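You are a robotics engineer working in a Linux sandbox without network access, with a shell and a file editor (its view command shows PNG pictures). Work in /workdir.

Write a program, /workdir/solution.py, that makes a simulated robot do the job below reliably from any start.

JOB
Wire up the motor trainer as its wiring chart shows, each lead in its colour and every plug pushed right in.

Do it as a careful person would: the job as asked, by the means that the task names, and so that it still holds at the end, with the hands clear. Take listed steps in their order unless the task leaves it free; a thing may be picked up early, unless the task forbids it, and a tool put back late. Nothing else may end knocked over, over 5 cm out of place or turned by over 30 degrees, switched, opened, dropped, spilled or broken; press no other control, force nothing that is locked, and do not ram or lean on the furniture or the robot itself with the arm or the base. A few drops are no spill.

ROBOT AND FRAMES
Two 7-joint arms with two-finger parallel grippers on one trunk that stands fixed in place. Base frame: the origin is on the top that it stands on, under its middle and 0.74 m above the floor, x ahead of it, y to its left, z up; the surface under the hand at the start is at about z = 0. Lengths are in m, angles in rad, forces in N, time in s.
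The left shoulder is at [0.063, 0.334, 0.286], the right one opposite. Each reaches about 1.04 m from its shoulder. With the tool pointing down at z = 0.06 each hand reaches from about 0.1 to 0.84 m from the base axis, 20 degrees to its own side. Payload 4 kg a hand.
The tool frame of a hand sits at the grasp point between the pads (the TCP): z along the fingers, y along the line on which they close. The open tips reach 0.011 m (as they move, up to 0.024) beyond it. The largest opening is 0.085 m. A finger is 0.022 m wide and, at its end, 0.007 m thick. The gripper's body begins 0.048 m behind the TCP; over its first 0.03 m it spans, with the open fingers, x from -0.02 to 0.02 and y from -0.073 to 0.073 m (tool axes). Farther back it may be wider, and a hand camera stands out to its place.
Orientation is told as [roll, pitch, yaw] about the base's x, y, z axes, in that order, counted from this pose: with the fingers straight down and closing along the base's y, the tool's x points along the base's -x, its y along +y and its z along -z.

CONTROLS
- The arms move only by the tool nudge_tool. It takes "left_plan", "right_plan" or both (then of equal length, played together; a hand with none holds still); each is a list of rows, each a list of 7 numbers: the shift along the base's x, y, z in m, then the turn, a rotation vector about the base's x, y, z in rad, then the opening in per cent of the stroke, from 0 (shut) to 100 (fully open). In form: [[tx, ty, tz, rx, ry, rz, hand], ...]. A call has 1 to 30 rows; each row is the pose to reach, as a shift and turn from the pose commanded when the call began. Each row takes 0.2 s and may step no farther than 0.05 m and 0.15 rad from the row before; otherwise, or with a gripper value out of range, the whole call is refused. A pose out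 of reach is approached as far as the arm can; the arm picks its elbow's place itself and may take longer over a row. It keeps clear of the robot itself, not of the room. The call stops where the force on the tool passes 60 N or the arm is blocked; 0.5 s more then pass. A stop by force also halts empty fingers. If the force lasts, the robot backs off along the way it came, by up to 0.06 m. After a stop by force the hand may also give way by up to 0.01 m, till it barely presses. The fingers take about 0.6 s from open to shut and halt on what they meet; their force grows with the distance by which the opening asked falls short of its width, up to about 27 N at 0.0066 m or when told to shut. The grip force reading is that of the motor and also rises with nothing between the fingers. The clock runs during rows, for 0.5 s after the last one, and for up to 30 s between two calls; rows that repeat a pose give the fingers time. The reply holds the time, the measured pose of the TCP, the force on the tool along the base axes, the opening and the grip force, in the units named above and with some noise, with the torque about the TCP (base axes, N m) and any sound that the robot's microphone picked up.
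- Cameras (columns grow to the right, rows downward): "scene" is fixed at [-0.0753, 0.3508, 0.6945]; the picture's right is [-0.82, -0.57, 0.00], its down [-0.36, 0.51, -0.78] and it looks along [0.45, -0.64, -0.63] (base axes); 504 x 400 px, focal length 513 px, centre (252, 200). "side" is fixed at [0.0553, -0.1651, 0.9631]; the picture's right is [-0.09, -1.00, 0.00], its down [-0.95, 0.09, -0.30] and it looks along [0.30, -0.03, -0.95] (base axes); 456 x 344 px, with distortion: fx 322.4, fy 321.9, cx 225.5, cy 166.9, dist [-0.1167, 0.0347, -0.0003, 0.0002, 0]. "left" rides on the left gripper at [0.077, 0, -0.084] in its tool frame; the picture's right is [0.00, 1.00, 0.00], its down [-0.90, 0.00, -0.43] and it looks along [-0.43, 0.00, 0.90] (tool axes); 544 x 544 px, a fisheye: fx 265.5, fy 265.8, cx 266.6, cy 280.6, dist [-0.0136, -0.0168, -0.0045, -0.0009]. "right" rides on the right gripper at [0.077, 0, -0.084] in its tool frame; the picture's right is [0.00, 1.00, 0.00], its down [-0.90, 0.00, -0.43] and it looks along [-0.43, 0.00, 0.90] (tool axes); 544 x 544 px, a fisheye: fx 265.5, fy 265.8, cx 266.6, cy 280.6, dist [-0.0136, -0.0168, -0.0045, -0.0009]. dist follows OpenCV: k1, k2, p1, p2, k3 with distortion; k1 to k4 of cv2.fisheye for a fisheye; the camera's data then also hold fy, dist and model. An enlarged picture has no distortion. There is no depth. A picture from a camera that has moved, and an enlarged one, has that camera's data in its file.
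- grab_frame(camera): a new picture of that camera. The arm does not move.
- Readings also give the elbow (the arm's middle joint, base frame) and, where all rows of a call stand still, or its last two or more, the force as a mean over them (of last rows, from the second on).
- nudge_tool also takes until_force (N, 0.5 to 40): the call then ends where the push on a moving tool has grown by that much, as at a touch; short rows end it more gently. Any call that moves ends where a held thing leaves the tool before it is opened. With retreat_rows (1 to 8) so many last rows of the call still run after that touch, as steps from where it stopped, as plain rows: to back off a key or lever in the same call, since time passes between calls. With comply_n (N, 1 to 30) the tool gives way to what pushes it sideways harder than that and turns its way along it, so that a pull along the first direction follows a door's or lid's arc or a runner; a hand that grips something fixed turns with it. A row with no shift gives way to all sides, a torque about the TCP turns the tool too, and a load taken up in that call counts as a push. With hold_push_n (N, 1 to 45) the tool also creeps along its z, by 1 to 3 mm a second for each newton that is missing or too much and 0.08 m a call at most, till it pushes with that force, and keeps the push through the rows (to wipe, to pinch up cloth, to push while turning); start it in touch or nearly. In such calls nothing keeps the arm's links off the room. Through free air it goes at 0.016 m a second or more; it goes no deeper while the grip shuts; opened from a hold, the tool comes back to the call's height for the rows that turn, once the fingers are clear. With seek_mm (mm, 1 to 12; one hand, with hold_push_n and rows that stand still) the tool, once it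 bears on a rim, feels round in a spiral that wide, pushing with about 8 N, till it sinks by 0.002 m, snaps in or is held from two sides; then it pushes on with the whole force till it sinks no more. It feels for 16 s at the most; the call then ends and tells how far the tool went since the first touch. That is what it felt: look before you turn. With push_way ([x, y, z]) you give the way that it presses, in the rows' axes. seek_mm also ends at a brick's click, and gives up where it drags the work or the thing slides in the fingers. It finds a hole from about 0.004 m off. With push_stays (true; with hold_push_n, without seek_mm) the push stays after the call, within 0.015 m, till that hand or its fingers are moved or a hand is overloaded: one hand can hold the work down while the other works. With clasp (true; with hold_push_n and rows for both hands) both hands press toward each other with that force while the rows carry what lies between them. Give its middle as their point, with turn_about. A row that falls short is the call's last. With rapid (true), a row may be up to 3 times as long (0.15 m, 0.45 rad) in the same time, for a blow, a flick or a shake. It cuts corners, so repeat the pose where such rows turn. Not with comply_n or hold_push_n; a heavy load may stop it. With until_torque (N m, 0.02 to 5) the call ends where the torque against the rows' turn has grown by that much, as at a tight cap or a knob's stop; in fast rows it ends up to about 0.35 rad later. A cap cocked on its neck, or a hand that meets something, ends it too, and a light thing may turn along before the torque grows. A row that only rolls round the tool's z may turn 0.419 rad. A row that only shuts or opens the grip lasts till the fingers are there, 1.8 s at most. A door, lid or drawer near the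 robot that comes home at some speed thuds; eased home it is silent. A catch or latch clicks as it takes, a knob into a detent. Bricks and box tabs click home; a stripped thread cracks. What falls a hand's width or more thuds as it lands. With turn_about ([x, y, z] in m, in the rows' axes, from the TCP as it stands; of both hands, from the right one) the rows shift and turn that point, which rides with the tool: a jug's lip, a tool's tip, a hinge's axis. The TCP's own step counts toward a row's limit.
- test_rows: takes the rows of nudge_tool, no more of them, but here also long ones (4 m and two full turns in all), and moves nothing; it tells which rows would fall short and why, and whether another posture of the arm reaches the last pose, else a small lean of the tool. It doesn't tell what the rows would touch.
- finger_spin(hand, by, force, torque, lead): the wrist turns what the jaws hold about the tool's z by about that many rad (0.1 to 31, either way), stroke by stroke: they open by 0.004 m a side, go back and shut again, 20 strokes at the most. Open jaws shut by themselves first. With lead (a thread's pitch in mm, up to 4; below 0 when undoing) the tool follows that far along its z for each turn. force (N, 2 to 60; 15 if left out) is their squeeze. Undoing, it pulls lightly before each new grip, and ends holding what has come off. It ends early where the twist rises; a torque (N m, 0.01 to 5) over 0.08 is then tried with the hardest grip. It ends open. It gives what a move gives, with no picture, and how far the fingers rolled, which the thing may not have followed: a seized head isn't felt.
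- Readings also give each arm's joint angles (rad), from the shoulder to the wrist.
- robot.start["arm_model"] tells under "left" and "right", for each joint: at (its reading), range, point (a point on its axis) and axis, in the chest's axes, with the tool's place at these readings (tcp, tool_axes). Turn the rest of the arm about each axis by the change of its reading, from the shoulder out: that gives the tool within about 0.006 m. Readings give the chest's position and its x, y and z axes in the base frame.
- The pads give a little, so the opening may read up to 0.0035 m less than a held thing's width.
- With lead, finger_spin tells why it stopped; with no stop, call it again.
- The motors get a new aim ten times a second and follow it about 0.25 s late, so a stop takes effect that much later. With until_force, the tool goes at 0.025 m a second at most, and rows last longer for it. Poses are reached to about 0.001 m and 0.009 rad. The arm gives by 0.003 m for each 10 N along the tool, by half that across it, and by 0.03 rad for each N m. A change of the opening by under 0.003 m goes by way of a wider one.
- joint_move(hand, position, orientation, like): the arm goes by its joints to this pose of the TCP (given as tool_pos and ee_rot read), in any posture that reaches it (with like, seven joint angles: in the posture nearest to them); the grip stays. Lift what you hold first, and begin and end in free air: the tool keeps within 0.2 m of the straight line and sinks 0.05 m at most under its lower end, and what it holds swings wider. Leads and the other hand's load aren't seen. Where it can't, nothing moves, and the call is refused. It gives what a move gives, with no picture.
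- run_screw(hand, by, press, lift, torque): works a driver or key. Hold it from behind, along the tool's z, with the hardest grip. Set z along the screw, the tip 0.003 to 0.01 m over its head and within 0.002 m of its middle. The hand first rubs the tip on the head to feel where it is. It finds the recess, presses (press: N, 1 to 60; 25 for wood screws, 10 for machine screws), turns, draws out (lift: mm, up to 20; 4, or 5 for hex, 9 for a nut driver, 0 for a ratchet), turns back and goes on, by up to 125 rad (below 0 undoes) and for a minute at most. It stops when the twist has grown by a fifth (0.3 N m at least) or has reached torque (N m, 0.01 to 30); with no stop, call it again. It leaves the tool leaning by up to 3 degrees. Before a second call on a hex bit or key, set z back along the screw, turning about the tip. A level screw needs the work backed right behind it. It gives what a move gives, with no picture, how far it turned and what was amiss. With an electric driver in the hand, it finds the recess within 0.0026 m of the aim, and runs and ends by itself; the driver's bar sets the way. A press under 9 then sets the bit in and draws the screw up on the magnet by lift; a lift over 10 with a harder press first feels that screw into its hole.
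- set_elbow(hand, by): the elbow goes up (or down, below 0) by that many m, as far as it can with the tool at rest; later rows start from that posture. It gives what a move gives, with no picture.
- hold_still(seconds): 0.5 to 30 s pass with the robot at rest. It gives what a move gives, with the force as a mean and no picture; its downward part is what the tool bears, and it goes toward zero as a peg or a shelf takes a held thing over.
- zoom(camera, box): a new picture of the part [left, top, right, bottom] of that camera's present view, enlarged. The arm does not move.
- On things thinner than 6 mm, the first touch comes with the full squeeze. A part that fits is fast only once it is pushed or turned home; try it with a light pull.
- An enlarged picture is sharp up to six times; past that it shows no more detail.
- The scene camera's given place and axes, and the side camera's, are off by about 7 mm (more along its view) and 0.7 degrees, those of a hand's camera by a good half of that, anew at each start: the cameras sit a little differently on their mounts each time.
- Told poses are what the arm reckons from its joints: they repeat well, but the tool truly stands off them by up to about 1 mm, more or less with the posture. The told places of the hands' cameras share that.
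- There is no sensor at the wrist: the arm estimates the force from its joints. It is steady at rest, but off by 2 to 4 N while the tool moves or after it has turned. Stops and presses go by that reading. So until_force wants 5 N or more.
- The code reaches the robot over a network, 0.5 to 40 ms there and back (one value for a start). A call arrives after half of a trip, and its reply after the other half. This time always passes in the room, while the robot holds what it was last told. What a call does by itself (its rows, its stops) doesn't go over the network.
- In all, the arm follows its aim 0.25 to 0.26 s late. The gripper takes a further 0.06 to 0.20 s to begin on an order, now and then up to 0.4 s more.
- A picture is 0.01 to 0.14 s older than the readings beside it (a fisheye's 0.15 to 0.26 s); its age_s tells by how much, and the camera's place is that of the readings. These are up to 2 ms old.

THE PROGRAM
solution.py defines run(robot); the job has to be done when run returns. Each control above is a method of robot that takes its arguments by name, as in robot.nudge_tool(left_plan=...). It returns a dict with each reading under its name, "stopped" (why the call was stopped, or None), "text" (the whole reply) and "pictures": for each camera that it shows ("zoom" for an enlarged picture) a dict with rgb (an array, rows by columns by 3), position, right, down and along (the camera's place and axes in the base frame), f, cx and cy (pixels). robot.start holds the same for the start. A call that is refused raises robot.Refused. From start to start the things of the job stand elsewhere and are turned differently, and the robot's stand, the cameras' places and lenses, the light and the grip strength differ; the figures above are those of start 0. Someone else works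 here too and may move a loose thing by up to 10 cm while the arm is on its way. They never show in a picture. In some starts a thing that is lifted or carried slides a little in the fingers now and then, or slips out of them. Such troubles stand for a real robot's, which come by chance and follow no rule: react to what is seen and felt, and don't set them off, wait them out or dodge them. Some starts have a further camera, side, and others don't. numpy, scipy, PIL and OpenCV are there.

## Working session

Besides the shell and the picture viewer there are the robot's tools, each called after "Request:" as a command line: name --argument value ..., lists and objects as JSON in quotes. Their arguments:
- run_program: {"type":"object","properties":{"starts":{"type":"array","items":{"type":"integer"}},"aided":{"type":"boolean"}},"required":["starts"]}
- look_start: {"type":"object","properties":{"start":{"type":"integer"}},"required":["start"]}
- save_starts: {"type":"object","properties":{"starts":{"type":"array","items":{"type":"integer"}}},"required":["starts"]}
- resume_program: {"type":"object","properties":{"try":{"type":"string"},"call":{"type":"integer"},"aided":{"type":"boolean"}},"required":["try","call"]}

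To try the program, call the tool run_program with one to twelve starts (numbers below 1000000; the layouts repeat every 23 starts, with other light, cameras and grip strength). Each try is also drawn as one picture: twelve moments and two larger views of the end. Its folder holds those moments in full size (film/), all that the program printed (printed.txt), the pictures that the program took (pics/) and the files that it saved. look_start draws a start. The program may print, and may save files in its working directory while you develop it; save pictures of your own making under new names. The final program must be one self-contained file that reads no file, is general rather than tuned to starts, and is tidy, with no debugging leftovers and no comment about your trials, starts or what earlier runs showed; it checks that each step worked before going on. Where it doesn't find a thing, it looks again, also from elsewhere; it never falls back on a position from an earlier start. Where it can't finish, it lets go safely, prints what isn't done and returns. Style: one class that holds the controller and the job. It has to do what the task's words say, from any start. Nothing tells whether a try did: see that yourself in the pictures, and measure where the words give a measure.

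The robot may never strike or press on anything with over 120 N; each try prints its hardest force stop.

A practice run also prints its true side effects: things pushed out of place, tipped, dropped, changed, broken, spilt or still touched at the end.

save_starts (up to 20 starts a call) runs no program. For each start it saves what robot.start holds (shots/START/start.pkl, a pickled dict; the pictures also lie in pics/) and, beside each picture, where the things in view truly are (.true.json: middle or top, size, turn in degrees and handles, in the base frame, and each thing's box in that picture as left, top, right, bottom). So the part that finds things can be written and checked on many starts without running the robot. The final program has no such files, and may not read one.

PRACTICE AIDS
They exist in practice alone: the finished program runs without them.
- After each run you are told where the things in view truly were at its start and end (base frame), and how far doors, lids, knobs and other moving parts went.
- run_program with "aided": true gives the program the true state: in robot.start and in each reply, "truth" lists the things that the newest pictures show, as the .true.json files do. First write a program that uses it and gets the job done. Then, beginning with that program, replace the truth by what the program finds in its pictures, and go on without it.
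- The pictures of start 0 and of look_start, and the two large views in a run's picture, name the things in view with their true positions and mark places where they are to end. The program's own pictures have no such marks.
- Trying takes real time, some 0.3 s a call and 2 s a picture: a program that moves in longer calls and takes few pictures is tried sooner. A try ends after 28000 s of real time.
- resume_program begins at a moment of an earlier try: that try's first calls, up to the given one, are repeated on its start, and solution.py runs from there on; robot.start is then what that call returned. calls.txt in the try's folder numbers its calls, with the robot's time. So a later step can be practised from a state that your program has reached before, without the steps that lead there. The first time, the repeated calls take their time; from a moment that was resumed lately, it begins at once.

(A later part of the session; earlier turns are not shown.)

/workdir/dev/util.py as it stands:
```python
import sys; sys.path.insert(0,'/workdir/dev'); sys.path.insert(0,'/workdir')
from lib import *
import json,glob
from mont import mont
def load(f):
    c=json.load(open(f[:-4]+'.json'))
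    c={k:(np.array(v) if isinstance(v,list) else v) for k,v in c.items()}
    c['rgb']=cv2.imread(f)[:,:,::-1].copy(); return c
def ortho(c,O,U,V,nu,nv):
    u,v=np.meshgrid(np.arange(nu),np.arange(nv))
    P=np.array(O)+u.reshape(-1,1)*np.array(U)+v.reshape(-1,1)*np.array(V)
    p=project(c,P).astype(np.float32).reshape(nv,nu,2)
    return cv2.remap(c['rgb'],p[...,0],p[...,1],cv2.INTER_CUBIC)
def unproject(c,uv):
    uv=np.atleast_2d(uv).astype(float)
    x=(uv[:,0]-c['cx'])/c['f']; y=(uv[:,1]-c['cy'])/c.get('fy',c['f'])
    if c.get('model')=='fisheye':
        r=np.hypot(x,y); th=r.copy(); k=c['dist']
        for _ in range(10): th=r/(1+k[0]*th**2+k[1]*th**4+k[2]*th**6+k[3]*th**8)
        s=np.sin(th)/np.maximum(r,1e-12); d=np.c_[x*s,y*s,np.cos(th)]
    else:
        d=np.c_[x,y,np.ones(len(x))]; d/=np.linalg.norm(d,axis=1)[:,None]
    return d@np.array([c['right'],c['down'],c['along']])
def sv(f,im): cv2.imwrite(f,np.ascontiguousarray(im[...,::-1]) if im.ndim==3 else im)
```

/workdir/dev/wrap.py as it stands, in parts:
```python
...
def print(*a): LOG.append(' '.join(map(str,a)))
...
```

```bash
cd /workdir && sed -n 800,1400p dev/main.py
```

```text
                change = sample(level, lines + half_step) - sample(level, lines - half_step)
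                if colour == "black":                        # its tint fades toward its edges, its darkness doesn't
                    step = change.mean(2) * (sample(like, lines - normals[:, None] * 0.0015 * scale) > 0.4)
                step[metal] = 2 * np.abs(change[metal]).mean(2) * (sample(like, lines - half_step)[metal] < 0.5)
                step *= 1 - 0.4 * (offsets / search) ** 2
                ends = np.stack([pixels, pixels + normals * 0.0005 * scale], 1)
                seen = sample(visible, ends).min(1) > 0
                seen &= ~metal | (search < 0.0015)
                found = seen & (step.max(1) > np.where(metal, 0.12, 0.18))
                along = np.diff(project(view, [middle, middle + 0.01 * axes[:, 0]]), axis=0)[0]
                # The plug's ends count most: they tell where it lies along its axis.
                worth = np.where(np.abs(normals @ along) > 0.5 * np.linalg.norm(along), 4, 1) * ~metal
                total += (np.where(seen, 1, 0.2) * worth).sum()
                moved = [project(view, m + points @ a.T) - pixels for m, a in map(placed, values + 1e-5 * np.eye(5))]
                slopes.append(np.einsum("kni,ni->nk", np.array(moved), normals)[found] / (1e-5 * scale))
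                errors.append(np.c_[offsets[step.argmax(1)], worth][found])
            slopes, (errors, worth) = np.vstack(slopes), np.vstack(errors).T
            change = np.zeros(5)
            for _ in range(5):
                weights = 1 / (1 + ((errors - slopes @ change) / (0.3 * search)) ** 2) ** 2 / 0.0004 ** 2
                prior = 1 / np.square(spread)
                change = np.linalg.solve((slopes.T * weights) @ slopes + np.diag(prior),
                                         (slopes.T * weights) @ errors - prior * values)
            values = values + change
        fitting = np.abs(errors - slopes @ change) < 0.0004
        return Plug(colour, *placed(values), worth[fitting].sum() / total)

    def best_fit(self, views, plug, spread):
        """Like fit_plug, for a plug that may lie some way along its axis from where it is thought to be."""
        fits = [self.fit_plug(views, plug, spread)]
        if fits[0].score < 0.8:
            fits += [self.fit_plug(views, plug, spread, shift) for shift in (-0.005, 0.005, -0.01, 0.01)]
        return max(fits, key=lambda fit: fit.score)

    def open_sockets(self, colour):
        return [name for name in self.wiring if self.wiring[name] == colour and name not in self.seated]

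    def survey(self):
        """Find the plugs that lie loose; while some are missing, look from elsewhere."""
        wanted = {colour: len(self.open_sockets(colour)) for colour in COLOURS if self.open_sockets(colour)}
        found = {colour: [] for colour in wanted}
        tile = box_corners((-0.28, -0.13, 0), (0.0, 0.13, 0))
        for x, y in ((-0.15, 0.0), (-0.09, 0.13), (-0.09, -0.13), (-0.2, 0.06)):
            if not wanted or not self.go_to_view(self.at(x, y, 0.32)):
                continue
            views = [self.look_closely(self.at(0, y / 2 + offset, 0) + tile @ self.facing().T)
                     for offset in (-0.22, 0.22, 0.0)]
            plugs = self.find_plugs(views, np.arange(-0.34, 0.02, 0.0015), np.arange(-0.42, 0.42, 0.0015), wanted,
                                    [centre for centre, _, _ in self.failures])
            for colour in list(wanted):
                found[colour] = max(found[colour], [plug for plug in plugs if plug.colour == colour],
                                    key=lambda group: (len(group), sum(plug.score for plug in group)))
                if sum(plug.score > 0.85 for plug in found[colour]) == wanted[colour]:
                    del wanted[colour]
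        self.loose = [plug for group in found.values() for plug in group]
        if not self.loose:
            self.in_doubt = True
            raise Setback("no loose plug was seen")

    def examine(self, plug):
        """Measure a lying plug from above and from the side.  Gives it with a map of the clutter round it."""
        x, y, _ = self.in_trainer(plug.centre)
        if not any(self.go_to_view(self.at(min(x, -0.04) + dx, y + dy, 0.25))
                   for dx, dy in ((0, 0), (0, 0.04), (0.04, 0), (0, -0.04), (0.04, 0.06))):
            raise Setback(f"the {plug.colour} plug can't be looked at from above")
        views = [self.look_closely(plug.centre + box_corners((-0.07, -0.07, 0), (0.07, 0.07, 0)))]
        spread = np.arange(-0.07, 0.07, 0.001)
        guesses = self.find_plugs(views, x + spread, y + spread, dict.fromkeys(COLOURS, 2)) + [plug]
        nearby = [self.best_fit(views, guess, (0.01, 0.01, 0.002, 0.05, 0.2)) for guess in guesses]
        plug = max((fit for fit, guess in zip(nearby, guesses)
                    if guess.colour == plug.colour and np.linalg.norm(guess.centre - plug.centre) < 0.025),
                   key=lambda fit: fit.score)
        if plug.score < 0.3:
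            raise Setback(f"the {plug.colour} plug isn't where it was seen")
        sides = [side * 0.09 * heading_frame(yaw_of(plug.frame))[:, 1] for side in (1, -1)]
        shoulder = self.arm[self.hand]["points"][1]
        sides.sort(key=lambda side: side @ (plug.centre - shoulder)
                   + 2 * max(self.in_trainer(plug.centre + side)[0] + 0.04, 0))
        if any(self.go_to_view(plug.centre + side + 0.22 * UP) for side in sides):
            views.append(self.look_closely(
                plug.centre + box_corners((-0.04, -0.02, 0), (0.04, 0.02, 0.01)) @ plug.frame.T))
            ray = views[0]["position"] - plug.centre
            guesses = [plug._replace(centre=plug.centre + ray * rise / ray[2]) for rise in (0.0, 0.006, 0.012, 0.02)]
            plug = max((self.fit_plug(views, guess, (0.01, 0.01, 0.005, 0.2, 0.2)) for guess in guesses),
                       key=lambda fit: fit.score)
            if plug.score < 0.3:
                raise Setback(f"the {plug.colour} plug has moved")
        x, y, z = self.in_trainer(plug.centre)
        if z < 0.0075 or (z < 0.0098 and abs(plug.frame[2, 0]) < 0.07):      # it lies flat on the bench
            plug = plug._replace(centre=self.at(x, y, PLUG_HALF), frame=heading_frame(yaw_of(plug.frame)))
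        neighbours = [fit for fit in nearby
                      if fit.score > 0.5 and np.linalg.norm((fit.centre - plug.centre)[:2]) > 0.01]
        return plug, self.clutter_round(views[0], plug, neighbours)

    @staticmethod
    def map_grid(plug):
        spread, level = np.arange(-MAP_REACH, MAP_REACH + 1) * 0.001, heading_frame(yaw_of(plug.frame))
        return plane_grid(plug.centre + PLUG_HALF * UP, level[:, 0], level[:, 1], spread, spread)

    def clutter_round(self, view, plug, neighbours):
        """A map of the cables and plugs round a plug, seen from above; its rows run along the plug."""
        grid = self.map_grid(plug)
        pixels = project(view, grid)
        along, across = np.mgrid[-MAP_REACH:MAP_REACH + 1, -MAP_REACH:MAP_REACH + 1]
        own = sample(self.plug_mask(view, plug.centre, plug.frame, 0.0015), pixels) > 0
        own |= (along < -25) & (np.abs(across) < 1 - 0.15 * along)
        clutter = np.any([(sample(colour_map(view["tone"], colour), pixels) > 0.6) & ~(own & (colour == plug.colour))
                          for colour in COLOURS], axis=0)
        x, y, _ = np.moveaxis(self.in_trainer(grid), -1, 0)
        clutter = cv2.morphologyEx((clutter & (x < 0)).astype(np.uint8), cv2.MORPH_OPEN, np.ones((2, 2)))
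        rigid = cv2.morphologyEx(clutter, cv2.MORPH_OPEN, disc(9))
        for other in neighbours:
            rigid |= sample(self.plug_mask(view, other.centre, other.frame, 0, ["body", "pin"]), pixels)
        for name in self.seated:                             # such a plug holds its cable's end stiffly in the air
            rigid |= (np.abs(y - SOCKETS[name]) < 0.002) & (x > -0.065) & (x < 0)
        return np.maximum(clutter, 4 * rigid).astype(np.float32)

    # ---------------------------------------------------------------- planning

    def grasp_pose(self, plug, place, lean, flipped, least_height=0.002):
        """The tool's pose with the fingertips beside a plug, at a place along it and as low as its underside."""
        tool = heading_frame(yaw_of(plug.frame), lean) @ heading_frame(np.pi * flipped) @ DOWN
        point = plug.centre + plug.frame[:, 0] * place
        tips = max(point[2] - PLUG_HALF - 0.001, self.at(0, 0, least_height + FINGER_HALF_WIDTH * abs(np.sin(lean)))[2])
        return point + tool[:, 2] * ((tips - point[2]) / tool[2, 2] - FINGER_REACH), tool

    @staticmethod
    def backed_off(pose, rise, shift=0.0):
        """A pose drawn back along the fingers until it is so much higher, and shifted."""
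        return pose[0] + pose[1][:, 2] * rise / pose[1][2, 2] + shift, pose[1]

    @staticmethod
    def holding(grip, centre, frame):
        """The tool's pose that puts a held plug (its centre and axes in the tool's frame) at a pose."""
        tool = frame @ grip[1].T
        return centre - tool @ grip[0], tool

    def carry_path(self, grip, pose, name):
        """From the bench, over the other leads, to just before a socket."""
        x, y, _ = self.in_trainer(pose[0] + pose[1] @ grip[0])
        start = np.array([min(x, -0.055), y, CARRY_HEIGHT])
        end = np.array([-PLUG_TIP - STAND_OFF, SOCKETS[name], CARRY_HEIGHT])
        yaw = yaw_of(self.facing().T @ pose[1] @ grip[1])
        path = [(pose[0] + 0.008 * UP, pose[1])]
        path += [self.holding(grip, self.at(*(start + (end - start) * k)), self.facing(yaw * (1 - k)))
                 for k in np.linspace(0, 1, 4)]
        return path + [self.holding(grip, self.at(*end[:2], SOCKET_HEIGHT), self.facing())]

    def aside_path(self, grip, pose, name, share):
        """Along the bench, away from the trainer, and some share of the way round toward facing the socket."""
        start = self.in_trainer(pose[0] + pose[1] @ grip[0])
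        end = np.array([np.clip(start[0] - 0.02, -0.13, -0.09),
                        start[1] + share * np.clip(SOCKETS[name] - start[1], -0.04, 0.04), PLUG_HALF])
        yaw = yaw_of(self.facing().T @ pose[1] @ grip[1])
        stages = (((end[0], start[1], start[2] + 0.004), 0), (end + 0.004 * UP, 0.5), (end + 0.004 * UP, 1), (end, 1))
        spins = [(point, heading_frame(-yaw * share * k) @ pose[1]) for point, k in stages]
        return [(self.at(*point) - tool @ grip[0], tool) for point, tool in spins]

    def best_way(self, plug, name, hands, clutter=None, limit=np.inf):
        """The easiest way to take a plug to a socket, or else to set it aside where it is easier to take."""
        tried = [(hand, place) for centre, hand, place in self.failures if np.linalg.norm(centre - plug.centre) < 0.015]
        crowding = area_round(clutter, -12, 12, 18)[:, MAP_REACH] if clutter is not None else np.zeros(2 * MAP_REACH)
        options = []
        for hand in hands:
            for place in FIRM_PLACES + END_PLACES:
                cost = (0.7 * (hand != self.hand) + 60 * abs(place - FIRM_PLACES[0])
                        + 0.004 * crowding[MAP_REACH + round(place * 1000)]
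                        + 0.2 * sum(h == hand for h, _ in tried) ** 2
                        + 0.4 * sum(abs(p - place) < 0.005 for _, p in tried) ** 2)
                for lean in (0.0, -0.15, -0.3, 0.15):
                    if place in FIRM_PLACES:
                        options.append(Way(cost + 3 * abs(lean), hand, place, lean, False, None, None))
                    options += [Way(cost + 3 * abs(lean) + 5 + 0.3 * flipped - share,
                                    hand, place, lean, flipped, share, None)
                                for flipped in (False, True) for share in (1.0, 0.5, 0.0)]
        best, efforts = None, {}
        for way in sorted(options, key=lambda option: option.cost):
            if way.cost >= limit:
                break
            grasp = self.grasp_pose(plug, way.place, way.lean, way.flipped)
            path = [self.backed_off(grasp, SAFE_HEIGHT - grasp[0][2]), grasp]
            kind = way.hand, way.lean, way.flipped, way.aside
            if efforts.get(kind) == np.inf or not self.is_clear(path[::-1], READY_OPENING):
                continue
            grip = grasp[1].T @ (plug.centre - grasp[0]), grasp[1].T @ plug.frame
            if way.aside is None:
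                path += self.carry_path(grip, grasp, name)
                path.append(self.holding(grip, self.plug_in(name).centre, self.facing()))
            else:
                path += self.aside_path(grip, grasp, name, way.aside)
            path.append(self.backed_off(path[-1], SAFE_HEIGHT - path[-1][0][2]))
            if not self.is_clear(path[3:], 2 * PLUG_HALF):
                continue
            if kind not in efforts:
                efforts[kind] = self.best_posture(way.hand, path)[0]
            if way.cost + efforts[kind] < limit:
                limit = way.cost + efforts[kind]
                best = way._replace(cost=limit, path=path)
        return best

    def hindrance(self, plug, name):
        """What speaks against taking this plug to this socket next."""
        y, target = self.in_trainer(plug.centre)[1], SOCKETS[name]
        names = self.open_sockets(plug.colour)
        cost = 0.3 * len(names) + 6 * max(0.9 - plug.score, 0) + 2 * abs(y - target)
        for other in self.loose:
            if other is plug:
                continue
            other_x, other_y, _ = self.in_trainer(other.centre)
            cost += 1.5 * np.exp(-((other_y - target) / 0.025) ** 2) * np.clip((other_x + 0.15) / 0.1, 0.2, 1)
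            cost += ((other_y - y) * (target - other_y) > 0) * (1.0 if other.colour == plug.colour else 0.3)
            if other.colour == plug.colour:
                on_left = (plug.centre - other.centre) @ (plug.frame[:, 1] + other.frame[:, 1]) > 0
                cost += 4 * (on_left != (target == max(SOCKETS[n] for n in names)))
                cost += 10 * max(abs(y - other_y) - abs(target - other_y), 0)
        return cost

    def choose_move(self):
        """The plug, the socket and the hand for the next step."""
        moves = [(self.hindrance(plug, name), plug, name)
                 for plug in self.loose for name in self.open_sockets(plug.colour)]
        best, limit = None, np.inf
        for cost, plug, name in sorted(moves, key=lambda move: move[0]):
            way = self.best_way(plug, name, self.ready, limit=limit - cost)
            if way:
                best, limit = (plug, name, way), cost + way.cost
        if not best:
            raise Setback("neither arm reaches a loose plug")
        return best

    def choose_landing(self, plug, way, clutter):
        """Where the fingers come down on free bench, as shifts from the grasp: along the plug, and to its side.

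        From there they push stray cables aside, so that none is caught between them.
< truncated lines 235-260 >
...(x > 0.003) & (np.abs(y) < 0.23)
        for name in self.seated:
            fixed |= (np.abs(y - SOCKETS[name]) < PLUG_HALF) & (x > PLUG_END - PLUG_FRONT - 0.004)
        above = area_round(clutter + 10 * fixed.astype(np.float32), round(way.place * 1000) - 8, 31, 9)
        level, grasp = heading_frame(yaw_of(plug.frame)), way.path[1]
        options = [(above[MAP_REACH + along, MAP_REACH + side] + 0.8 * np.hypot(along, side), along, side)
                   for along in range(-52, 13, 4) for side in range(-32, 33, 4)]
        for _, along, side in sorted(options):
            shift = level @ (along, side, 0) / 1000
            if self.is_clear([grasp, self.backed_off(grasp, 0, shift)], 2 * PLUG_HALF):
                return shift
        return np.zeros(3)

    # ---------------------------------------------------------------- handling

    def feel_to(self, pose, force=6):
        """Move the fingers gently, on past what gives way; they may stop just short, on a cable."""
        left = np.inf
        for _ in range(3):
            arrived = self.move(pose, speed=0.025, until_force=force)
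            before, left = left, np.linalg.norm(self.pose(self.hand)[0] - pose[0])
            if arrived or left < 0.0035:
                return
            if before - left < 0.003:
                break
        raise Setback("the fingers met something beside the plug")

    def pick(self, plug, way, clutter):
        """Take hold of a lying plug.  Gives its centre and axes in the tool's frame."""
        slide, sweep = self.choose_landing(plug, way, clutter)
        crowded = area_round(clutter, -13, 13, 18)[:, MAP_REACH]
        rows = MAP_REACH + np.round(1000 * (way.place + np.array([0, slide @ plug.frame[:, 0]]))).astype(int)
        by_body = way.place > PLUG_END
        over_cables = by_body and crowded[rows].max() > 8
        grasp = self.grasp_pose(plug, way.place, way.lean, way.flipped, 0.0042 if over_cables else 0.002)
        self.go_to(*way.path)
        self.must_move(self.backed_off(grasp, 0.07, slide + sweep), self.backed_off(grasp, 0.045, slide + sweep),
                       opening=0.001 if sweep.any() else READY_OPENING, settle=2)
        if sweep.any():
            self.feel_to(self.backed_off(grasp, 0.0125, slide + sweep))
            self.feel_to(self.backed_off(grasp, 0.0125, slide), 7)
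            self.move(opening=READY_OPENING, settle=1)
        self.feel_to(self.backed_off(grasp, 0, slide))
        if slide.any():
            self.feel_to(grasp, 7)
        self.move(opening=0.0, settle=1)
        if not (HOLD_WIDTHS[0] if by_body else 0.0015) < self.reading[self.hand + "_grip_width"] < HOLD_WIDTHS[1]:
            self.move(opening=READY_OPENING, settle=1)
            raise Setback(f"the fingers don't hold the {plug.colour} plug alone")
        position, tool = self.pose(self.hand)
        along, across = tool.T @ plug.frame[:, 0] * (1, 0, 1), np.array([0, -1.0 if way.flipped else 1.0, 0])
        along /= np.linalg.norm(along)
        return tool.T @ (plug.centre - position) * (1, 0, 1), np.c_[along, across, np.cross(along, across)]

    def measure_grip(self, view, colour, grip, height_known):
        """The held plug's pose in the tool's frame, as a picture shows it.

        One picture hardly tells a shift along the plug from one in height, so the better known of the two is trusted.
        """
        position, tool = self.pose(self.hand)
        spread = (0.005, 0.0015, 0.0015, 0.08, 0.015) if height_known else (0.0015, 0.0015, 0.003, 0.08, 0.015)
        plug = self.best_fit([view], Plug(colour, position + tool @ grip[0], tool @ grip[1], 0), spread)
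        if plug.score < 0.45:
            raise Setback(f"the {colour} plug isn't seen as it should lie between the fingers")
        return tool.T @ (plug.centre - position), tool.T @ plug.frame

    def line_up(self, name, grip, height_known):
        """Measure the held plug and its socket until the pin stands square before the hole."""
        square = self.facing()
        hole = self.socket(name)
        for _ in range(3):
            if not self.is_clear([self.holding(grip, hole - square[:, 0] * PLUG_FRONT, square)], 2 * PLUG_HALF):
                raise Setback("the plug is held so that the hand would touch the trainer")
            self.must_move(self.holding(grip, hole - square[:, 0] * (PLUG_TIP + STAND_OFF), square),
                           speed=0.05, settle=2)
            view = self.look_closely(hole + box_corners((-0.075, -0.014, -0.004), (0.004, 0.014, 0.016)) @ square.T)
            before, grip = grip, self.measure_grip(view, self.wiring[name], grip, height_known)
            seen, share = self.find_disc(view, self.socket(name), 0.004)
            if share > 0.35:
                hole = seen
            if np.linalg.norm(turn_between(before[1], grip[1])) < 0.06 and np.linalg.norm(before[0] - grip[0]) < 0.004:
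                break
        return hole, grip

    def depth(self, grip, hole):
        """How far the held plug's pin is in."""
        position, tool = self.pose(self.hand)
        return (position + tool @ (grip[0] + grip[1][:, 0] * PLUG_TIP) - hole) @ self.facing()[:, 0]

    def insert(self, name, grip, height_known):
        """Push the held plug in until it snaps; if it meets the rim, feel for the hole."""
        square, full = self.facing(), PLUG_TIP - PLUG_FRONT
        way = square[:, 0]
        for again in (False, True):
            hole, grip = self.line_up(name, grip, height_known or again)
            self.must_move(self.holding(grip, hole - way * (PLUG_TIP + 0.004), square), speed=0.05, settle=1)
            self.heard = ""
            self.move(self.shifted(way * (0.004 + full + 0.007)), speed=0.015, until_force=16)
            if "snap" not in self.heard:
                if self.depth(grip, hole) < 0.004:
                    self.move(settle=2, hold_push_n=18, seek_mm=4, push_way=way.tolist())
                    self.aim[self.hand] = self.pose(self.hand)
                else:
                    self.move(self.shifted(way * 0.016), speed=0.015, until_force=24)
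            if "snap" in self.heard:
                self.bear(HOME_PUSH)
                return
            self.move(self.shifted(-way * (max(self.depth(grip, hole), 0) + STAND_OFF)), speed=0.02)
        raise Setback(f"the {self.wiring[name]} plug didn't go into {name}")

    def bear(self, lead):
        """Aim so far beyond where the tool stands, toward the trainer."""
        way = self.facing()[:, 0]
        ahead = (self.aim[self.hand][0] - self.pose(self.hand)[0]) @ way
        self.move(self.shifted(way * (lead - ahead)), speed=0.025, settle=1)

    def release(self, name):
        """Ease off the push on a socket's plug, open a little and go up."""
        self.bear(0.001)
        if self.reading[self.hand + "_grip_width"] < HOLD_WIDTHS[0]:
            self.slipped.add(name)
        self.open_and_rise()

    def open_and_rise(self):
        if self.opening[self.hand] < 2 * PLUG_HALF:
            self.move(opening=READY_OPENING, settle=1)
        pose = self.aim[self.hand]
        if pose[0][2] < SAFE_HEIGHT:
            self.move(self.backed_off(pose, SAFE_HEIGHT - pose[0][2]))

    def let_go(self):
        """Lay down whatever the fingers hold, clear of the trainer, and go up."""
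        hand = self.hand
        if self.opening[hand] == 0 and self.reading[hand + "_grip_width"] > 0.002:
            x, _, z = self.in_trainer(self.pose(hand)[0])
            if z > 0.04:
                self.move(self.shifted(self.facing()[:, 0] * min(-0.1 - x, 0)), speed=0.06)
                self.move(self.shifted(UP * (FINGER_REACH + 0.005 - z)), speed=0.025, until_force=6)
        self.open_and_rise()

    # ----------------------------------------------------------------- the job

    def connect_next(self):
        """Put one more plug into its socket, or set it aside where it can be taken better."""
        self.survey()
        plug, name, way = self.choose_move()
        try:
            self.use(way.hand)
            plug, clutter = self.examine(plug)
            way = self.best_way(plug, name, [self.hand], clutter) or way._replace(path=None)
            if not way.path:
                raise Setback(f"the {self.hand} hand can't take the {plug.colour} plug")
            grip = self.pick(plug, way, clutter)
            if way.aside is not None:
                *path, down = self.aside_path(grip, self.aim[self.hand], name, way.aside)
                self.must_move(*path, speed=0.04)
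                self.move(down, speed=0.025, until_force=6)
                self.open_and_rise()
                raise Setback(f"the {plug.colour} plug had to be set aside first")
            out = self.shifted(self.choose_exit(plug, way, clutter) + 0.002 * UP)
            self.must_move(out, *self.carry_path(grip, out, name), speed=0.07)
            self.insert(name, grip, self.in_trainer(plug.centre)[2] < PLUG_HALF + 0.001)
        except Setback:
            self.failures.append((plug.centre, way.hand, way.place))
            # A hand that is down among the leads may have moved others.
            self.in_doubt |= self.aim[self.hand][0][2] < SAFE_HEIGHT / 2
            raise
        self.seated.add(name)
        self.release(name)
        print(f"the {plug.colour} plug snapped into {name}")

    def press_path(self, name, out):
        """Down to a plug that stands out of its socket, and on toward the trainer."""
        position, tool = grasp = self.grasp_pose(self.plug_in(name, out), FIRM_PLACES[2], 0.0, False)
        return (self.backed_off(grasp, SAFE_HEIGHT - position[2]), grasp,
                (position + self.facing()[:, 0] * (out + HOME_PUSH), tool))

    def press_home(self, name, out):
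        """Take hold of a plug in its socket, with the hand that reaches it well, and push it right in."""
        path = self.press_path(name, out)
        self.use(min(self.ready, key=lambda hand: self.best_posture(hand, path)[0] + 2 * (hand != self.hand)))
        above, grasp, end = self.press_path(name, out)
        self.go_to(above, grasp, end)
        self.must_move(self.backed_off(grasp, 0.025), opening=READY_OPENING, settle=1)
        self.feel_to(grasp)
        self.move(opening=0.0, settle=1)
        if not HOLD_WIDTHS[0] < self.reading[self.hand + "_grip_width"] < HOLD_WIDTHS[1]:
            self.open_and_rise()
            raise Setback(f"the fingers don't hold the plug in {name} alone")
        self.move(end, speed=0.015, settle=1, until_force=24)
        self.release(name)

    def look_at_socket(self, name):
        """How far a socket's plug stands out and how well it is seen; None if no plug of the right colour is in it."""
        home = self.plug_in(name)
        view = self.look_closely(home.centre + box_corners((-0.04, -0.015, 0), (0.02, 0.015, 0)) @ home.frame.T)
        plug = self.best_fit([view], home, (0.005, 0.0007, 0.0007, 0.03, 0.04))
        stray = (plug.centre - home.centre) @ home.frame
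        if plug.score > 0.4 and abs(stray[1]) < 0.002 and -0.014 < stray[0] < 0.003:
            return -stray[0], plug.score
        return None

    def inspect(self):
        """See which plugs are in their sockets; press home those that stand out, and once those that may do so.

        A sight that contradicts what was believed is checked from the next place.
        """
        self.standing_out, suspects = {}, {}
        for side in (1, -1):
            names = [name for name in self.wiring if side * SOCKETS[name] > 0]
            middle = np.mean([SOCKETS[name] for name in names])
            for x, y in ((-0.04, middle), (-0.05, middle - side * 0.08), (-0.09, middle + side * 0.05)):
                if not names or not self.go_to_view(self.at(x, y, 0.25)):
                    continue
                sights = {}
                for name in list(names):
                    believed = name in self.seated
                    self.seated.discard(name)
                    sight = self.look_at_socket(name)
                    if sight:
                        self.seated.add(name)
                        sights[name] = sight
                    if believed == (name in self.seated):
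                        names.remove(name)
                outs = [out for out, _ in sights.values()]
                for name, (out, score) in sights.items():
                    unsure = name in self.slipped or score < 0.65 or out > min(outs) + 0.0005
                    if out > min(np.median(outs) + 0.0007, 0.0012):
                        self.standing_out[name] = out
                    elif unsure and name not in self.presses:
                        suspects[name] = out
        self.in_doubt = False
        for name, out in {**suspects, **self.standing_out}.items():
            if name in self.seated and self.presses.count(name) < 3:
                print(f"the {self.wiring[name]} plug in {name} gets another push")
                self.presses.append(name)
                self.in_doubt = True
                self.press_home(name, max(out, 0.0))

    def attempt(self, step, *arguments):
        """Do a step; after a setback, let go safely."""
        try:
            step(*arguments)
        except (Setback, self.robot.Refused) as setback:
            print(f"setback: {setback}")
            self.let_go()

    def prepare(self):
        """Find the wall and the trainer, read the chart, and calibrate both hands on the sockets."""
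        self.find_wall()
        for shift in (0.0, 0.04, -0.04, 0.08):
            if not self.ready:
                self.attempt(self.find_trainer, shift)
            if self.trainer and not self.wiring:
                self.attempt(self.read_chart, shift)
            for hand in HANDS:
                if self.trainer and hand not in self.ready:
                    self.attempt(self.calibrate, hand, shift)
        if self.ready:
            self.attempt(self.use, self.ready[0])

    def next_step(self):
        if self.hand not in self.ready:
            self.use(self.ready[0])
        if self.in_doubt:
            self.inspect()
        else:
            self.connect_next()
            self.in_doubt |= len(self.seated) == len(self.wiring)

    def run(self):
        self.prepare()
        for _ in range(MOST_STEPS):
            if not self.ready or not self.wiring or (len(self.seated) == len(self.wiring) and not self.in_doubt):
                break
            self.attempt(self.next_step)
        self.attempt(self.park)
        missing = [f"{colour} plug right into {name}" for name, colour in self.wiring.items()
                   if name not in self.seated or name in self.standing_out]
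        if not self.wiring:
            print("not done: all the wiring, since the chart wasn't read")
        elif missing or self.in_doubt:
            print("not done: " + ", ".join(missing or ["the last check of the plugs"]))
        else:
            print("all eight plugs are in")


def run(robot):
    TrainerWiring(robot).run()
```

```bash
cd /workdir && sed -n 1030,1062p dev/main.py; ls dev shots | head -120; cat dev/wrap.py; cat dev/mk.sh
```

```text
    def choose_landing(self, plug, way, clutter):
        """Where the fingers come down on free bench, as shifts from the grasp: along the plug, and to its side.

        From there they push stray cables aside, so that none is caught between them.
        """
        level, row = heading_frame(yaw_of(plug.frame)), MAP_REACH + round(way.place * 1000)
        under_open = 0.6 * area_round(clutter, -13, 13, 13) + 0.4 * area_round(clutter, -13, 13, 19)
        under_shut, across_plug = area_round(clutter, -13, 13, 11), clutter[:, MAP_REACH - 10:MAP_REACH + 11].sum(1)
        options = []
        for along in range(-44, 45, 2):
            # What lies on the way from behind gets shoved against the plug's tail.
            cost = 0.5 * abs(along) + 5 * (along != 0) + across_plug[row + along + 13:row + 13].sum()
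            options.append((cost + under_open[row + along, MAP_REACH], along, 0))
            options += [(cost + 15 + abs(side) + 0.3 * under_open[row + along, MAP_REACH]
                         + under_shut[row + along, MAP_REACH + side], along, side)
                        for side in (-34, -28, -22, -16, -10, -5, 5, 10, 16, 22, 28, 34)]
        grasp = way.path[1]
        for _, along, side in sorted(options):
            slide, sweep = level[:, 0] * along / 1000, level[:, 1] * side / 1000
            descent = [self.backed_off(grasp, rise, slide + sweep) for rise in (0.07, 0.014)]
            if (self.is_clear([grasp, self.backed_off(grasp, 0, slide), self.backed_off(grasp, 0.014, slide)],
                              READY_OPENING)
                    and self.is_clear(descent + [self.backed_off(grasp, 0.014, slide)], 0 if side else READY_OPENING)):
                return slide, sweep

    def choose_exit(self, plug, way, clutter):
        """The shift along the bench that brings a grasped plug out from under cables and seated plugs."""
        x, y, _ = np.moveaxis(self.in_trainer(self.map_grid(plug)), -1, 0)
        fixed = (x > 0.003) & (np.abs(y) < 0.23)
        for name in self.seated:
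            fixed |= (np.abs(y - SOCKETS[name]) < PLUG_HALF) & (x > PLUG_END - PLUG_FRONT - 0.004)
        above = area_round(clutter + 10 * fixed.astype(np.float32), round(way.place * 1000) - 8, 31, 9)
dev:
ba0.py
col.py
col2.py
edit24.py
fault.py
geo.py
kin.py
lay.py
lib.py
main.py
main_016.py
main_018.py
main_021.py
main_022.py
main_023.py
main_025.py
main_v1.py
mk.sh
pressall.py
show.py
starts.txt
t1.py
t10.py
t11.py
t12.py
t13.py
t14.py
t15.py
t16.py
t17.py
t18.py
t19.py
t2.py
t20.py
t21.py
t22.py
t23.py
t24.py
t25.py
t26.py
t27.py
t3.py
t4.py
t5.py
t6.py
t7.py
t8.py
t9.py
tidy.py
util.py
wrap.py

shots:
0
1
10
101
11
12
123456
13
14
15
16
17
18
19
2
20
21
22
2345
242866
250003
3
31415
4
40007
5
512
6
65000
7
777777
8
880011
9
9001
999998


# ======================= development wrapper (not part of the final program)
import pickle, time, traceback, builtins
LOG=[]
def print(*a): LOG.append(' '.join(map(str,a)))
class Spy:
    def __init__(s, robot):
        s.r=robot; s.start=robot.start; s.Refused=robot.Refused; s.n=0; s.truth=robot.start.get('truth'); s.log=[]
    def __getattr__(s,name):
        def call(**kw):
            try: r=getattr(s.r,name)(**kw)
            except s.Refused as e:
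                print('   REFUSED',name,e); raise
            s.n+=1
            if r.get('truth'): s.truth=r['truth']
            if 't' in r:
                h=kw.get('hand') or ('left' if 'left_plan' in kw else 'right')
                ex=[l[:150] for l in r['text'].split('\n') if not l.startswith(('t:','left_','right_','chest','head pan','left joints','right joints'))]
                op={k:v for k,v in kw.items() if k in('until_force','seek_mm')}
                print(f'   #{s.n} {name[:5]} {h[0]} t={r["t"]}',r[h+'_tool_pos'],r[h+'_ee_rot'],'F',r[h+'_wrist_force'],'w',r[h+'_grip_width'],op or '',('q',r[h+'_joint angles'],np.round(kw['like'],2).tolist()) if name=='joint_move' else '',ex or '')
            else: print(f'   #{s.n} {name}')
            s.log.append((s.n,name,kw,{k:v for k,v in r.items() if k!='pictures'}))
            return r
        return call
def f3(v,k=1000,d=1): return np.round(np.array(v)*k,d).tolist()
class Dbg(TrainerWiring):
    rec=[]
    def keep(s,kind,**kw):
        def slim(v):
            if isinstance(v,dict) and 'rgb' in v: return {**{k:x for k,x in v.items() if k not in('tone','hidden')},'rgb':cv2.imencode('.png',v['rgb'].astype(np.uint8))[1],'hidden':cv2.imencode('.png',v['hidden'])[1],'base':np.log(v['rgb'][0,0]+6)-v['tone'][0,0]}
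            if isinstance(v,(list,tuple)): return [slim(x) for x in v]
            return v
        s.rec.append(dict(kind=kind,n=s.robot.n,hand=s.hand,reading={k:v for k,v in s.reading.items() if k!='pictures'},trainer=dict(s.trainer),seated=set(s.seated),truth=s.robot.truth,wall=s.wall,bench=dict(s.bench),mount_error=dict(s.mount_error),**{k:slim(v) for k,v in kw.items()}))
    def near(s,colour,centre,frame):
        T=[t for t in s.robot.truth or [] if t['name']==colour+' plug']
        if not T: return ''
        c=centre+frame[:,0]*0.002; t=min(T,key=lambda t:np.linalg.norm(t['centre']-c))
        return f"err {f3(frame.T@(c-t['centre']))} yaw {np.degrees(yaw_of(frame)):.1f}/{t['yaw']+90} pitch {-np.degrees(np.arcsin(frame[2,0])):.1f}/{90-t['tilt']} z {t['foot_top_z']}"
    def find_dots(s,view):
        d=super().find_dots(view); s.keep('dots',view={**view,'tone':np.log(view['rgb']+6)}); print('  dots',len(d),s.match_terminals(d)); return d
    def find_wall(s):
        super().find_wall(); print('wall',round(s.wall,3))
    def calibrate(s,hand,shift):
        print('coarse',f3(s.trainer[hand][0]),yaw_of(s.trainer[hand][1]))
        super().calibrate(hand,shift); print('CAL',s.hand,f3(s.trainer[s.hand][0]),round(yaw_of(s.trainer[s.hand][1]),4),f3(s.mount_error[s.hand]))
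    def find_plugs(s,views,*a,**k):
        r=super().find_plugs(views,*a,**k); s.keep('find',views=views,args=a,out=r)
        if len(views)>1:
            for p in r: print('  found',p.colour,round(p.score,2),f3(s.in_trainer(p.centre)[:2],d=0),s.near(*p[:3]))
        return r
    def examine(s,plug):
        s.fits=[]
        try: p,c=super().examine(plug)
        finally:
            for n in (1,2):
                F=[f for f in s.fits if len(f[0])==n and f[2].colour==plug.colour and np.linalg.norm(f[2].centre-plug.centre)<0.03]
                if F:
                    v,a,r=max(F,key=lambda f:f[2].score); s.keep('fit',views=v,args=a,out=r); print(f'  fit{n} {r.colour} score {r.score:.2f}',f3(s.in_trainer(r.centre)),s.near(*r[:3]))
        s.keep('clutter',plug=p,clutter=c); return p,c
    fits=[]
    def fit_plug(s,views,*a,**k):
        r=super().fit_plug(views,*a,**k); s.fits=s.fits[-80:]+[(list(views),a,r)]; return r
    def measure_grip(s,view,colour,grip,*k):
        s.fits=[]
        try: return super().measure_grip(view,colour,grip,*k)
        finally:
            v,a,r=max(s.fits,key=lambda f:f[2].score); s.keep('fit',views=v,args=a,out=r,held=True); print(f'  held {r.colour} score {r.score:.2f}',s.near(*r[:3]))
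    def look_at_socket(s,name):
        s.fits=[]; o=super().look_at_socket(name)
        v,a,r=max(s.fits,key=lambda f:f[2].score); s.keep('fit',views=v,args=a,out=r,socket=name); print(f'  socket {name} score {r.score:.2f}',f3(s.in_trainer(r.centre)-[-PLUG_FRONT,SOCKETS[name],SOCKET_HEIGHT]),s.near(*r[:3])); return o
    def choose_move(s):
        t=time.process_time(); p,n,w=super().choose_move(); print('MOVE',p.colour,f3(s.in_trainer(p.centre)[:2],d=0),'yaw %.0f'%np.degrees(yaw_of(p.frame)),'->',n,'hind %.2f'%s.hindrance(p,n),'cost %.2f'%w.cost,w[1:-1],'%.1fs'%(time.process_time()-t)); return p,n,w
    def choose_landing(s,plug,way,c):
        a,b=super().choose_landing(plug,way,c); print('  WAY %.2f'%way.cost,way[1:-1],'landing',f3(plug.frame.T@(a+b),d=0)[:2]); return a,b
    def choose_exit(s,plug,way,c):
        a=super().choose_exit(plug,way,c); print('  exit',f3(plug.frame.T@a,d=0)[:2]); return a
    def line_up(s,name,grip,*k):
        h,g=super().line_up(name,grip,*k); print('  lineup hole',f3(h-s.socket(name)),'grip',f3(grip[0]),'->',f3(g[0]),'turn',f3(turn_between(grip[1],g[1]),57.3)); return h,g
    def insert(s,name,grip,*k):
        super().insert(name,grip,*k); print('  depth',f3(s.depth(grip,s.socket(name))))
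def run(robot):
    spy=Spy(robot); d=Dbg(spy)
    try: d.run()
    finally:
        pickle.dump((d.rec,spy.log),open('rec.pkl','wb')); open('log.txt','w').write('\n'.join(LOG)+'\n')
        builtins.print('\n'.join(l[:110] for l in LOG if l.startswith(('setback','not done','all eight')) or 'another push' in l)[-900:], '| seeks',sum('seek_mm' in l for l in LOG),'pops',sum('pop' in l for l in LOG),'refused',sum('REFUSED' in l for l in LOG),'leant',sum('leant' in l or 'blocked' in l for l in LOG))
#!/bin/bash
cd /workdir; cat dev/main.py dev/wrap.py > solution.py; python3 -m py_compile solution.py
```

```bash
cd /workdir && ls -d runs/026_* && for d in runs/026_*108542*; do echo $d; cat $d/printed.txt | cut -c1-220 | head -90; done; cat dev/t27.py | head -60
```

```text
runs/026_start108542
runs/026_start215745
runs/026_start328614
runs/026_start332248
runs/026_start674856
runs/026_start742371
runs/026_start843008
runs/026_start928545
runs/026_start108542
setback: the black plug isn't seen as it should lie between the fingers
the red plug in V+ gets another push
the black plug in GND gets another push
the yellow plug in M2 gets another push
all eight plugs are in | seeks 1 pops 0 refused 0 leant 0
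"""landings with the stretch of cable behind seated plugs counted as rigid"""
from show import *
import re
for run in sorted(sum((glob.glob('runs/'+g) for g in sys.argv[1:]),[]),key=lambda r:int(r.split('start')[1])%23):
    rec,log=pickle.load(open(run+'/rec.pkl','rb')); L=open(run+'/log.txt').read().split('\n'); o=[]
    ways={}; n=0
    for l in L:
        m=re.match(r'   #(\d+)',l)
        if m: n=int(m.group(1))
        if l.startswith('  WAY'): ways[n]=eval(re.search(r'\(.*\)',l).group(0))
    for r in rec:
        if r['kind']!='clutter' or r['n'] not in ways: continue
        w=ctl(run,r); plug,c=M.Plug(*r['plug']),r['clutter']; hand,place,lean,flipped,aside=ways[r['n']]
        x,y,_=np.moveaxis(w.in_trainer(w.map_grid(plug)),-1,0); c2=c.copy()
        for name in w.seated: c2[(np.abs(y-M.SOCKETS[name])<0.002)&(x>-0.065)&(x<0)]=4
        way=M.Way(0,hand,place,lean,flipped,aside,[None,w.grasp_pose(plug,place,lean,flipped)])
        res=[]
        for cc in (c,c2):
            a,b=w.choose_landing(plug,way,cc); e=w.choose_exit(plug,way,cc)
            res.append((*np.round(plug.frame.T@(a+b)*1000)[:2].astype(int).tolist(),'x',*np.round(plug.frame.T@e*1000)[:2].astype(int).tolist()))
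        if res[0]!=res[1]: o.append(f"#{r['n']} {plug.colour[:3]}{np.round(w.in_trainer(plug.centre)[:2]*1000).astype(int).tolist()} {res[0]}->{res[1]}".replace("'",""))
    if o: print(int(run.split('start')[1])%23,run[5:8]+run[14:],' | '.join(o))
```

```bash
cd /workdir && for d in runs/026_start108542 runs/026_start215745 ; do echo $d; grep -E "^MOVE|WAY|found" $d/log.txt | awk '/found/{if(n==0)print; next} /MOVE/{n=1} {print}' | cut -c1-150; done; sed -n 1,40p dev/show.py
```

```text
runs/026_start108542
  found red 1.3 [-130.0, 77.0] 
  found red 1.29 [-125.0, 23.0] 
  found black 1.25 [-43.0, 119.0] 
  found black 1.25 [-50.0, 173.0] 
  found blue 1.29 [-65.0, -106.0] 
  found blue 1.29 [-67.0, -52.0] 
  found yellow 1.3 [-128.0, -142.0] 
  found yellow 1.28 [-143.0, -195.0] 
MOVE blue [-67.0, -52.0] yaw 0 -> B hind 0.62 cost 0.09 ('left', -0.004, 0.0, False, None) 0.1s
  WAY 0.09 ('left', -0.004, 0.0, False, None) landing [0.0, 0.0]
MOVE blue [-58.0, -112.0] yaw -15 -> M1 hind 0.34 cost 0.23 ('left', -0.004, 0.0, False, None) 0.1s
  WAY 0.21 ('left', -0.004, 0.0, False, None) landing [0.0, 0.0]
MOVE yellow [-128.0, -142.0] yaw -15 -> A hind 0.93 cost 0.23 ('left', -0.004, 0.0, False, None) 0.1s
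  WAY 0.21 ('left', -0.004, 0.0, False, None) landing [0.0, 0.0]
MOVE yellow [-133.0, -193.0] yaw -75 -> M2 hind 0.42 cost 0.90 ('left', -0.004, -0.15, False, None) 0.4s
  WAY 0.94 ('left', -0.004, -0.15, False, None) landing [0.0, 0.0]
MOVE red [-125.0, 23.0] yaw 8 -> V+ hind 1.37 cost 0.05 ('left', -0.004, 0.0, False, None) 0.1s
  WAY 0.04 ('left', -0.004, 0.0, False, None) landing [0.0, 0.0]
MOVE black [-43.0, 119.0] yaw 8 -> GND hind 1.08 cost 0.06 ('left', -0.004, 0.0, False, None) 0.1s
  WAY 0.34 ('left', -0.001, 0.0, False, None) landing [4.0, -0.0]
MOVE red [-71.0, 126.0] yaw 30 -> 12V hind 1.35 cost 0.06 ('left', -0.004, 0.0, False, None) 0.1s
  WAY 0.06 ('left', -0.004, 0.0, False, None) landing [0.0, 0.0]
MOVE black [-65.0, 158.0] yaw -157 -> 0V hind 0.38 cost 0.98 ('right', -0.004, 0.0, False, None) 0.7s
  WAY 2.69 ('right', -0.013, -0.15, False, None) landing [-0.0, 16.0]
MOVE black [-26.0, 119.0] yaw 15 -> 0V hind 0.30 cost 0.04 ('right', -0.004, 0.0, False, None) 0.1s
  WAY 0.02 ('right', -0.004, 0.0, False, None) landing [0.0, 0.0]
runs/026_start215745
  found red 1.29 [-130.0, 77.0] 
  found red 1.29 [-125.0, 23.0] 
  found black 1.24 [-50.0, 173.0] 
  found black 1.24 [-44.0, 119.0] 
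  found blue 1.29 [-67.0, -106.0] 
  found blue 1.29 [-68.0, -54.0] 
  found yellow 1.3 [-128.0, -142.0] 
  found yellow 1.28 [-143.0, -195.0] 
MOVE blue [-68.0, -54.0] yaw -0 -> B hind 0.62 cost 0.09 ('left', -0.004, 0.0, False, None) 0.1s
  WAY 0.10 ('left', -0.004, 0.0, False, None) landing [0.0, 0.0]
MOVE blue [-58.0, -112.0] yaw -15 -> M1 hind 0.34 cost 0.24 ('left', -0.004, 0.0, False, None) 0.1s
  WAY 0.21 ('left', -0.004, 0.0, False, None) landing [0.0, 0.0]
MOVE yellow [-128.0, -142.0] yaw -15 -> A hind 0.93 cost 0.24 ('left', -0.004, 0.0, False, None) 0.1s
  WAY 0.22 ('left', -0.004, 0.0, False, None) landing [0.0, 0.0]
MOVE yellow [-134.0, -192.0] yaw -75 -> M2 hind 0.41 cost 0.89 ('left', -0.004, -0.15, False, None) 0.4s
  WAY 0.94 ('left', -0.004, -0.15, False, None) landing [0.0, 0.0]
MOVE red [-125.0, 21.0] yaw 7 -> V+ hind 1.40 cost 0.05 ('left', -0.004, 0.0, False, None) 0.1s
  WAY 0.04 ('left', -0.004, 0.0, False, None) landing [0.0, 0.0]
MOVE black [-43.0, 120.0] yaw 7 -> GND hind 1.08 cost 0.06 ('left', -0.004, 0.0, False, None) 0.1s
  WAY 0.36 ('left', -0.001, 0.0, False, None) landing [4.0, 0.0]
MOVE red [-68.0, 128.0] yaw 30 -> 12V hind 1.35 cost 0.06 ('left', -0.004, 0.0, False, None) 0.1s
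  WAY 0.06 ('left', -0.004, 0.0, False, None) landing [0.0, 0.0]
MOVE black [-70.0, 155.0] yaw -158 -> 0V hind 0.37 cost 0.98 ('right', -0.004, 0.0, False, None) 0.5s
MOVE black [-44.0, 171.0] yaw 22 -> 0V hind 0.40 cost 1.35 ('right', -0.01, -0.3, False, None) 0.1s
  WAY 2.54 ('right', -0.013, -0.15, False, None) landing [-0.0, 16.0]
"""show.py RUN n1 n2 ... : montage of recorded views (by call number) with fits drawn"""
from util import *
import main as M
def fat(v):
    v=dict(v); v['rgb']=cv2.imdecode(v['rgb'],1).astype(np.float32); v['hidden']=cv2.imdecode(v['hidden'],0); v['tone']=np.log(v['rgb']+6)-v['base']; return v
def draw(v,fits=(),gain=None):
    g=gain or 160/np.percentile(v['rgb'],70)
    im=np.clip(v['rgb']*g,0,255).astype(np.uint8).copy(); im[v['hidden']>0,1]//=2
    for c,f in fits:
        p,n,m=M.plug_outline({**v},c,f)
        for u in M.project(v,c+p@f.T): cv2.circle(im,tuple(np.round(u*16).astype(int)),12,(0,255,0),-1,shift=4)
    return im[...,::-1]
def getrun(k):
    run=glob.glob(f'runs/{k}')[0] if glob.glob(f'runs/{k}') else glob.glob(f'runs/{k}*')[0]
    return (run,*pickle.load(open(run+'/rec.pkl','rb')))
def ctl(run,r=None):
    st=int(run.split('start')[1]); S=pickle.load(open(f'shots/{st if os.path.exists(f"shots/{st}") else st%23}/start.pkl','rb'))
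    class R: start=S; Refused=Exception
    w=M.TrainerWiring(R); w.wiring={'12V':'red','V+':'red','0V':'black','GND':'black','B':'blue','M1':'blue','A':'yellow','M2':'yellow'}
    if r: 
        w.hand=r['hand']; w.reading=r['reading']; w.trainer=r['trainer']; w.seated=r['seated']; w.wall=r['wall']; w.bench=r['bench']; w.mount_error=r['mount_error']; w.opening=dict.fromkeys(M.HANDS,0.02)
    return w
import os
if __name__=='__main__':
    run,rec,log=getrun(sys.argv[1])
    ims=[];lab=[]
    for n in map(int,sys.argv[2:]):
        for r in [r for r in rec if r['n']==n]:
            if r['kind']=='fit': ims.append(draw(fat(r['views'][-1]),[r['out'][1:3]])); lab.append(f"{n} fit{len(r['views'])}")
            if r['kind']=='find' and len(r['views'])>1:
                for v in r['views']: ims.append(draw(fat(v),[p[1:3] for p in r['out']])); lab.append(f"{n} find")
            if r['kind']=='clutter': ims.append(cv2.resize((r['clutter']*60+(r['clutter']>0)*15).astype(np.uint8)[...,None].repeat(3,2),(544,544),interpolation=0)); lab.append(f'{n} clutter')
    mont(ims,'v/a.png',3 if len(ims)>4 else 2,1,lab)
```

```bash
cd /workdir && python3 - <<'E'
import glob,re,collections
# distribution of grip places by layout over runs 021..026
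by=collections.defaultdict(list)
for run in sorted(glob.glob('runs/02[12356]_*')):
    st=int(run.split('start')[1]); L=open(run+'/log.txt').read().split('\n')
    o=[]; mv=None
    for l in L:
        if l.startswith('MOVE'): mv=re.match(r'MOVE (\w+) (\[.*?\]) yaw (\S+) -> (\S+)',l).groups()
        if l.startswith('  WAY'):
            w=eval(re.search(r'\(.*\)',l).group(0))
            if w[1] in(-0.010,-0.013) or w[4] is not None or abs(w[2])>0.2: o.append(f"{mv[3]}{mv[1].replace(' ','').replace('.0','')}y{mv[2]}:{w[1]*1000:.0f},{w[2]}{'' if w[4] is None else ',aside'}")
    by[st%23].append((run[5:8],o))
for k in sorted(by):
    for r,o in by[k]: print(k,r,' '.join(o))
E
```

```text
0 021 
0 023 
0 025 
0 026 
1 021 
1 022 
1 025 
2 021 
2 023 
2 025 
3 022 
4 022 
4 025 
5 023 0V[-67,156]y-157:10,0.0,aside
5 025 0V[-67,156]y-157:-13,-0.15
5 026 0V[-65,158]y-157:-13,-0.15
5 026 0V[-44,171]y22:-13,-0.15
6 023 12V[-28,92]y-7:-31,0.0,aside
6 025 12V[-26,92]y-7:-31,0.0,aside
7 021 GND[-73,123]y7:-13,0.0
7 022 GND[-74,125]y8:-13,0.0
7 025 GND[-74,125]y7:-13,0.0 M2[-145,-180]y-83:-4,-0.3
8 021 
8 022 
9 023 
10 022 
10 025 
11 021 
11 023 
12 023 GND[-47,159]y30:-13,0.0 GND[-65,150]y-143:-7,-0.3
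12 025 
12 026 
12 026 
13 023 
13 025 
13 026 
13 026 
13 026 
14 021 
14 023 
15 021 
15 022 
15 023 
16 021 
16 022 
17 021 
17 022 
17 023 
18 022 12V[-34,95]y-7:-19,-0.15,aside
18 025 12V[-34,93]y-7:-19,-0.15,aside
19 021 
19 022 
19 025 
20 022 
21 021 
22 023 
```

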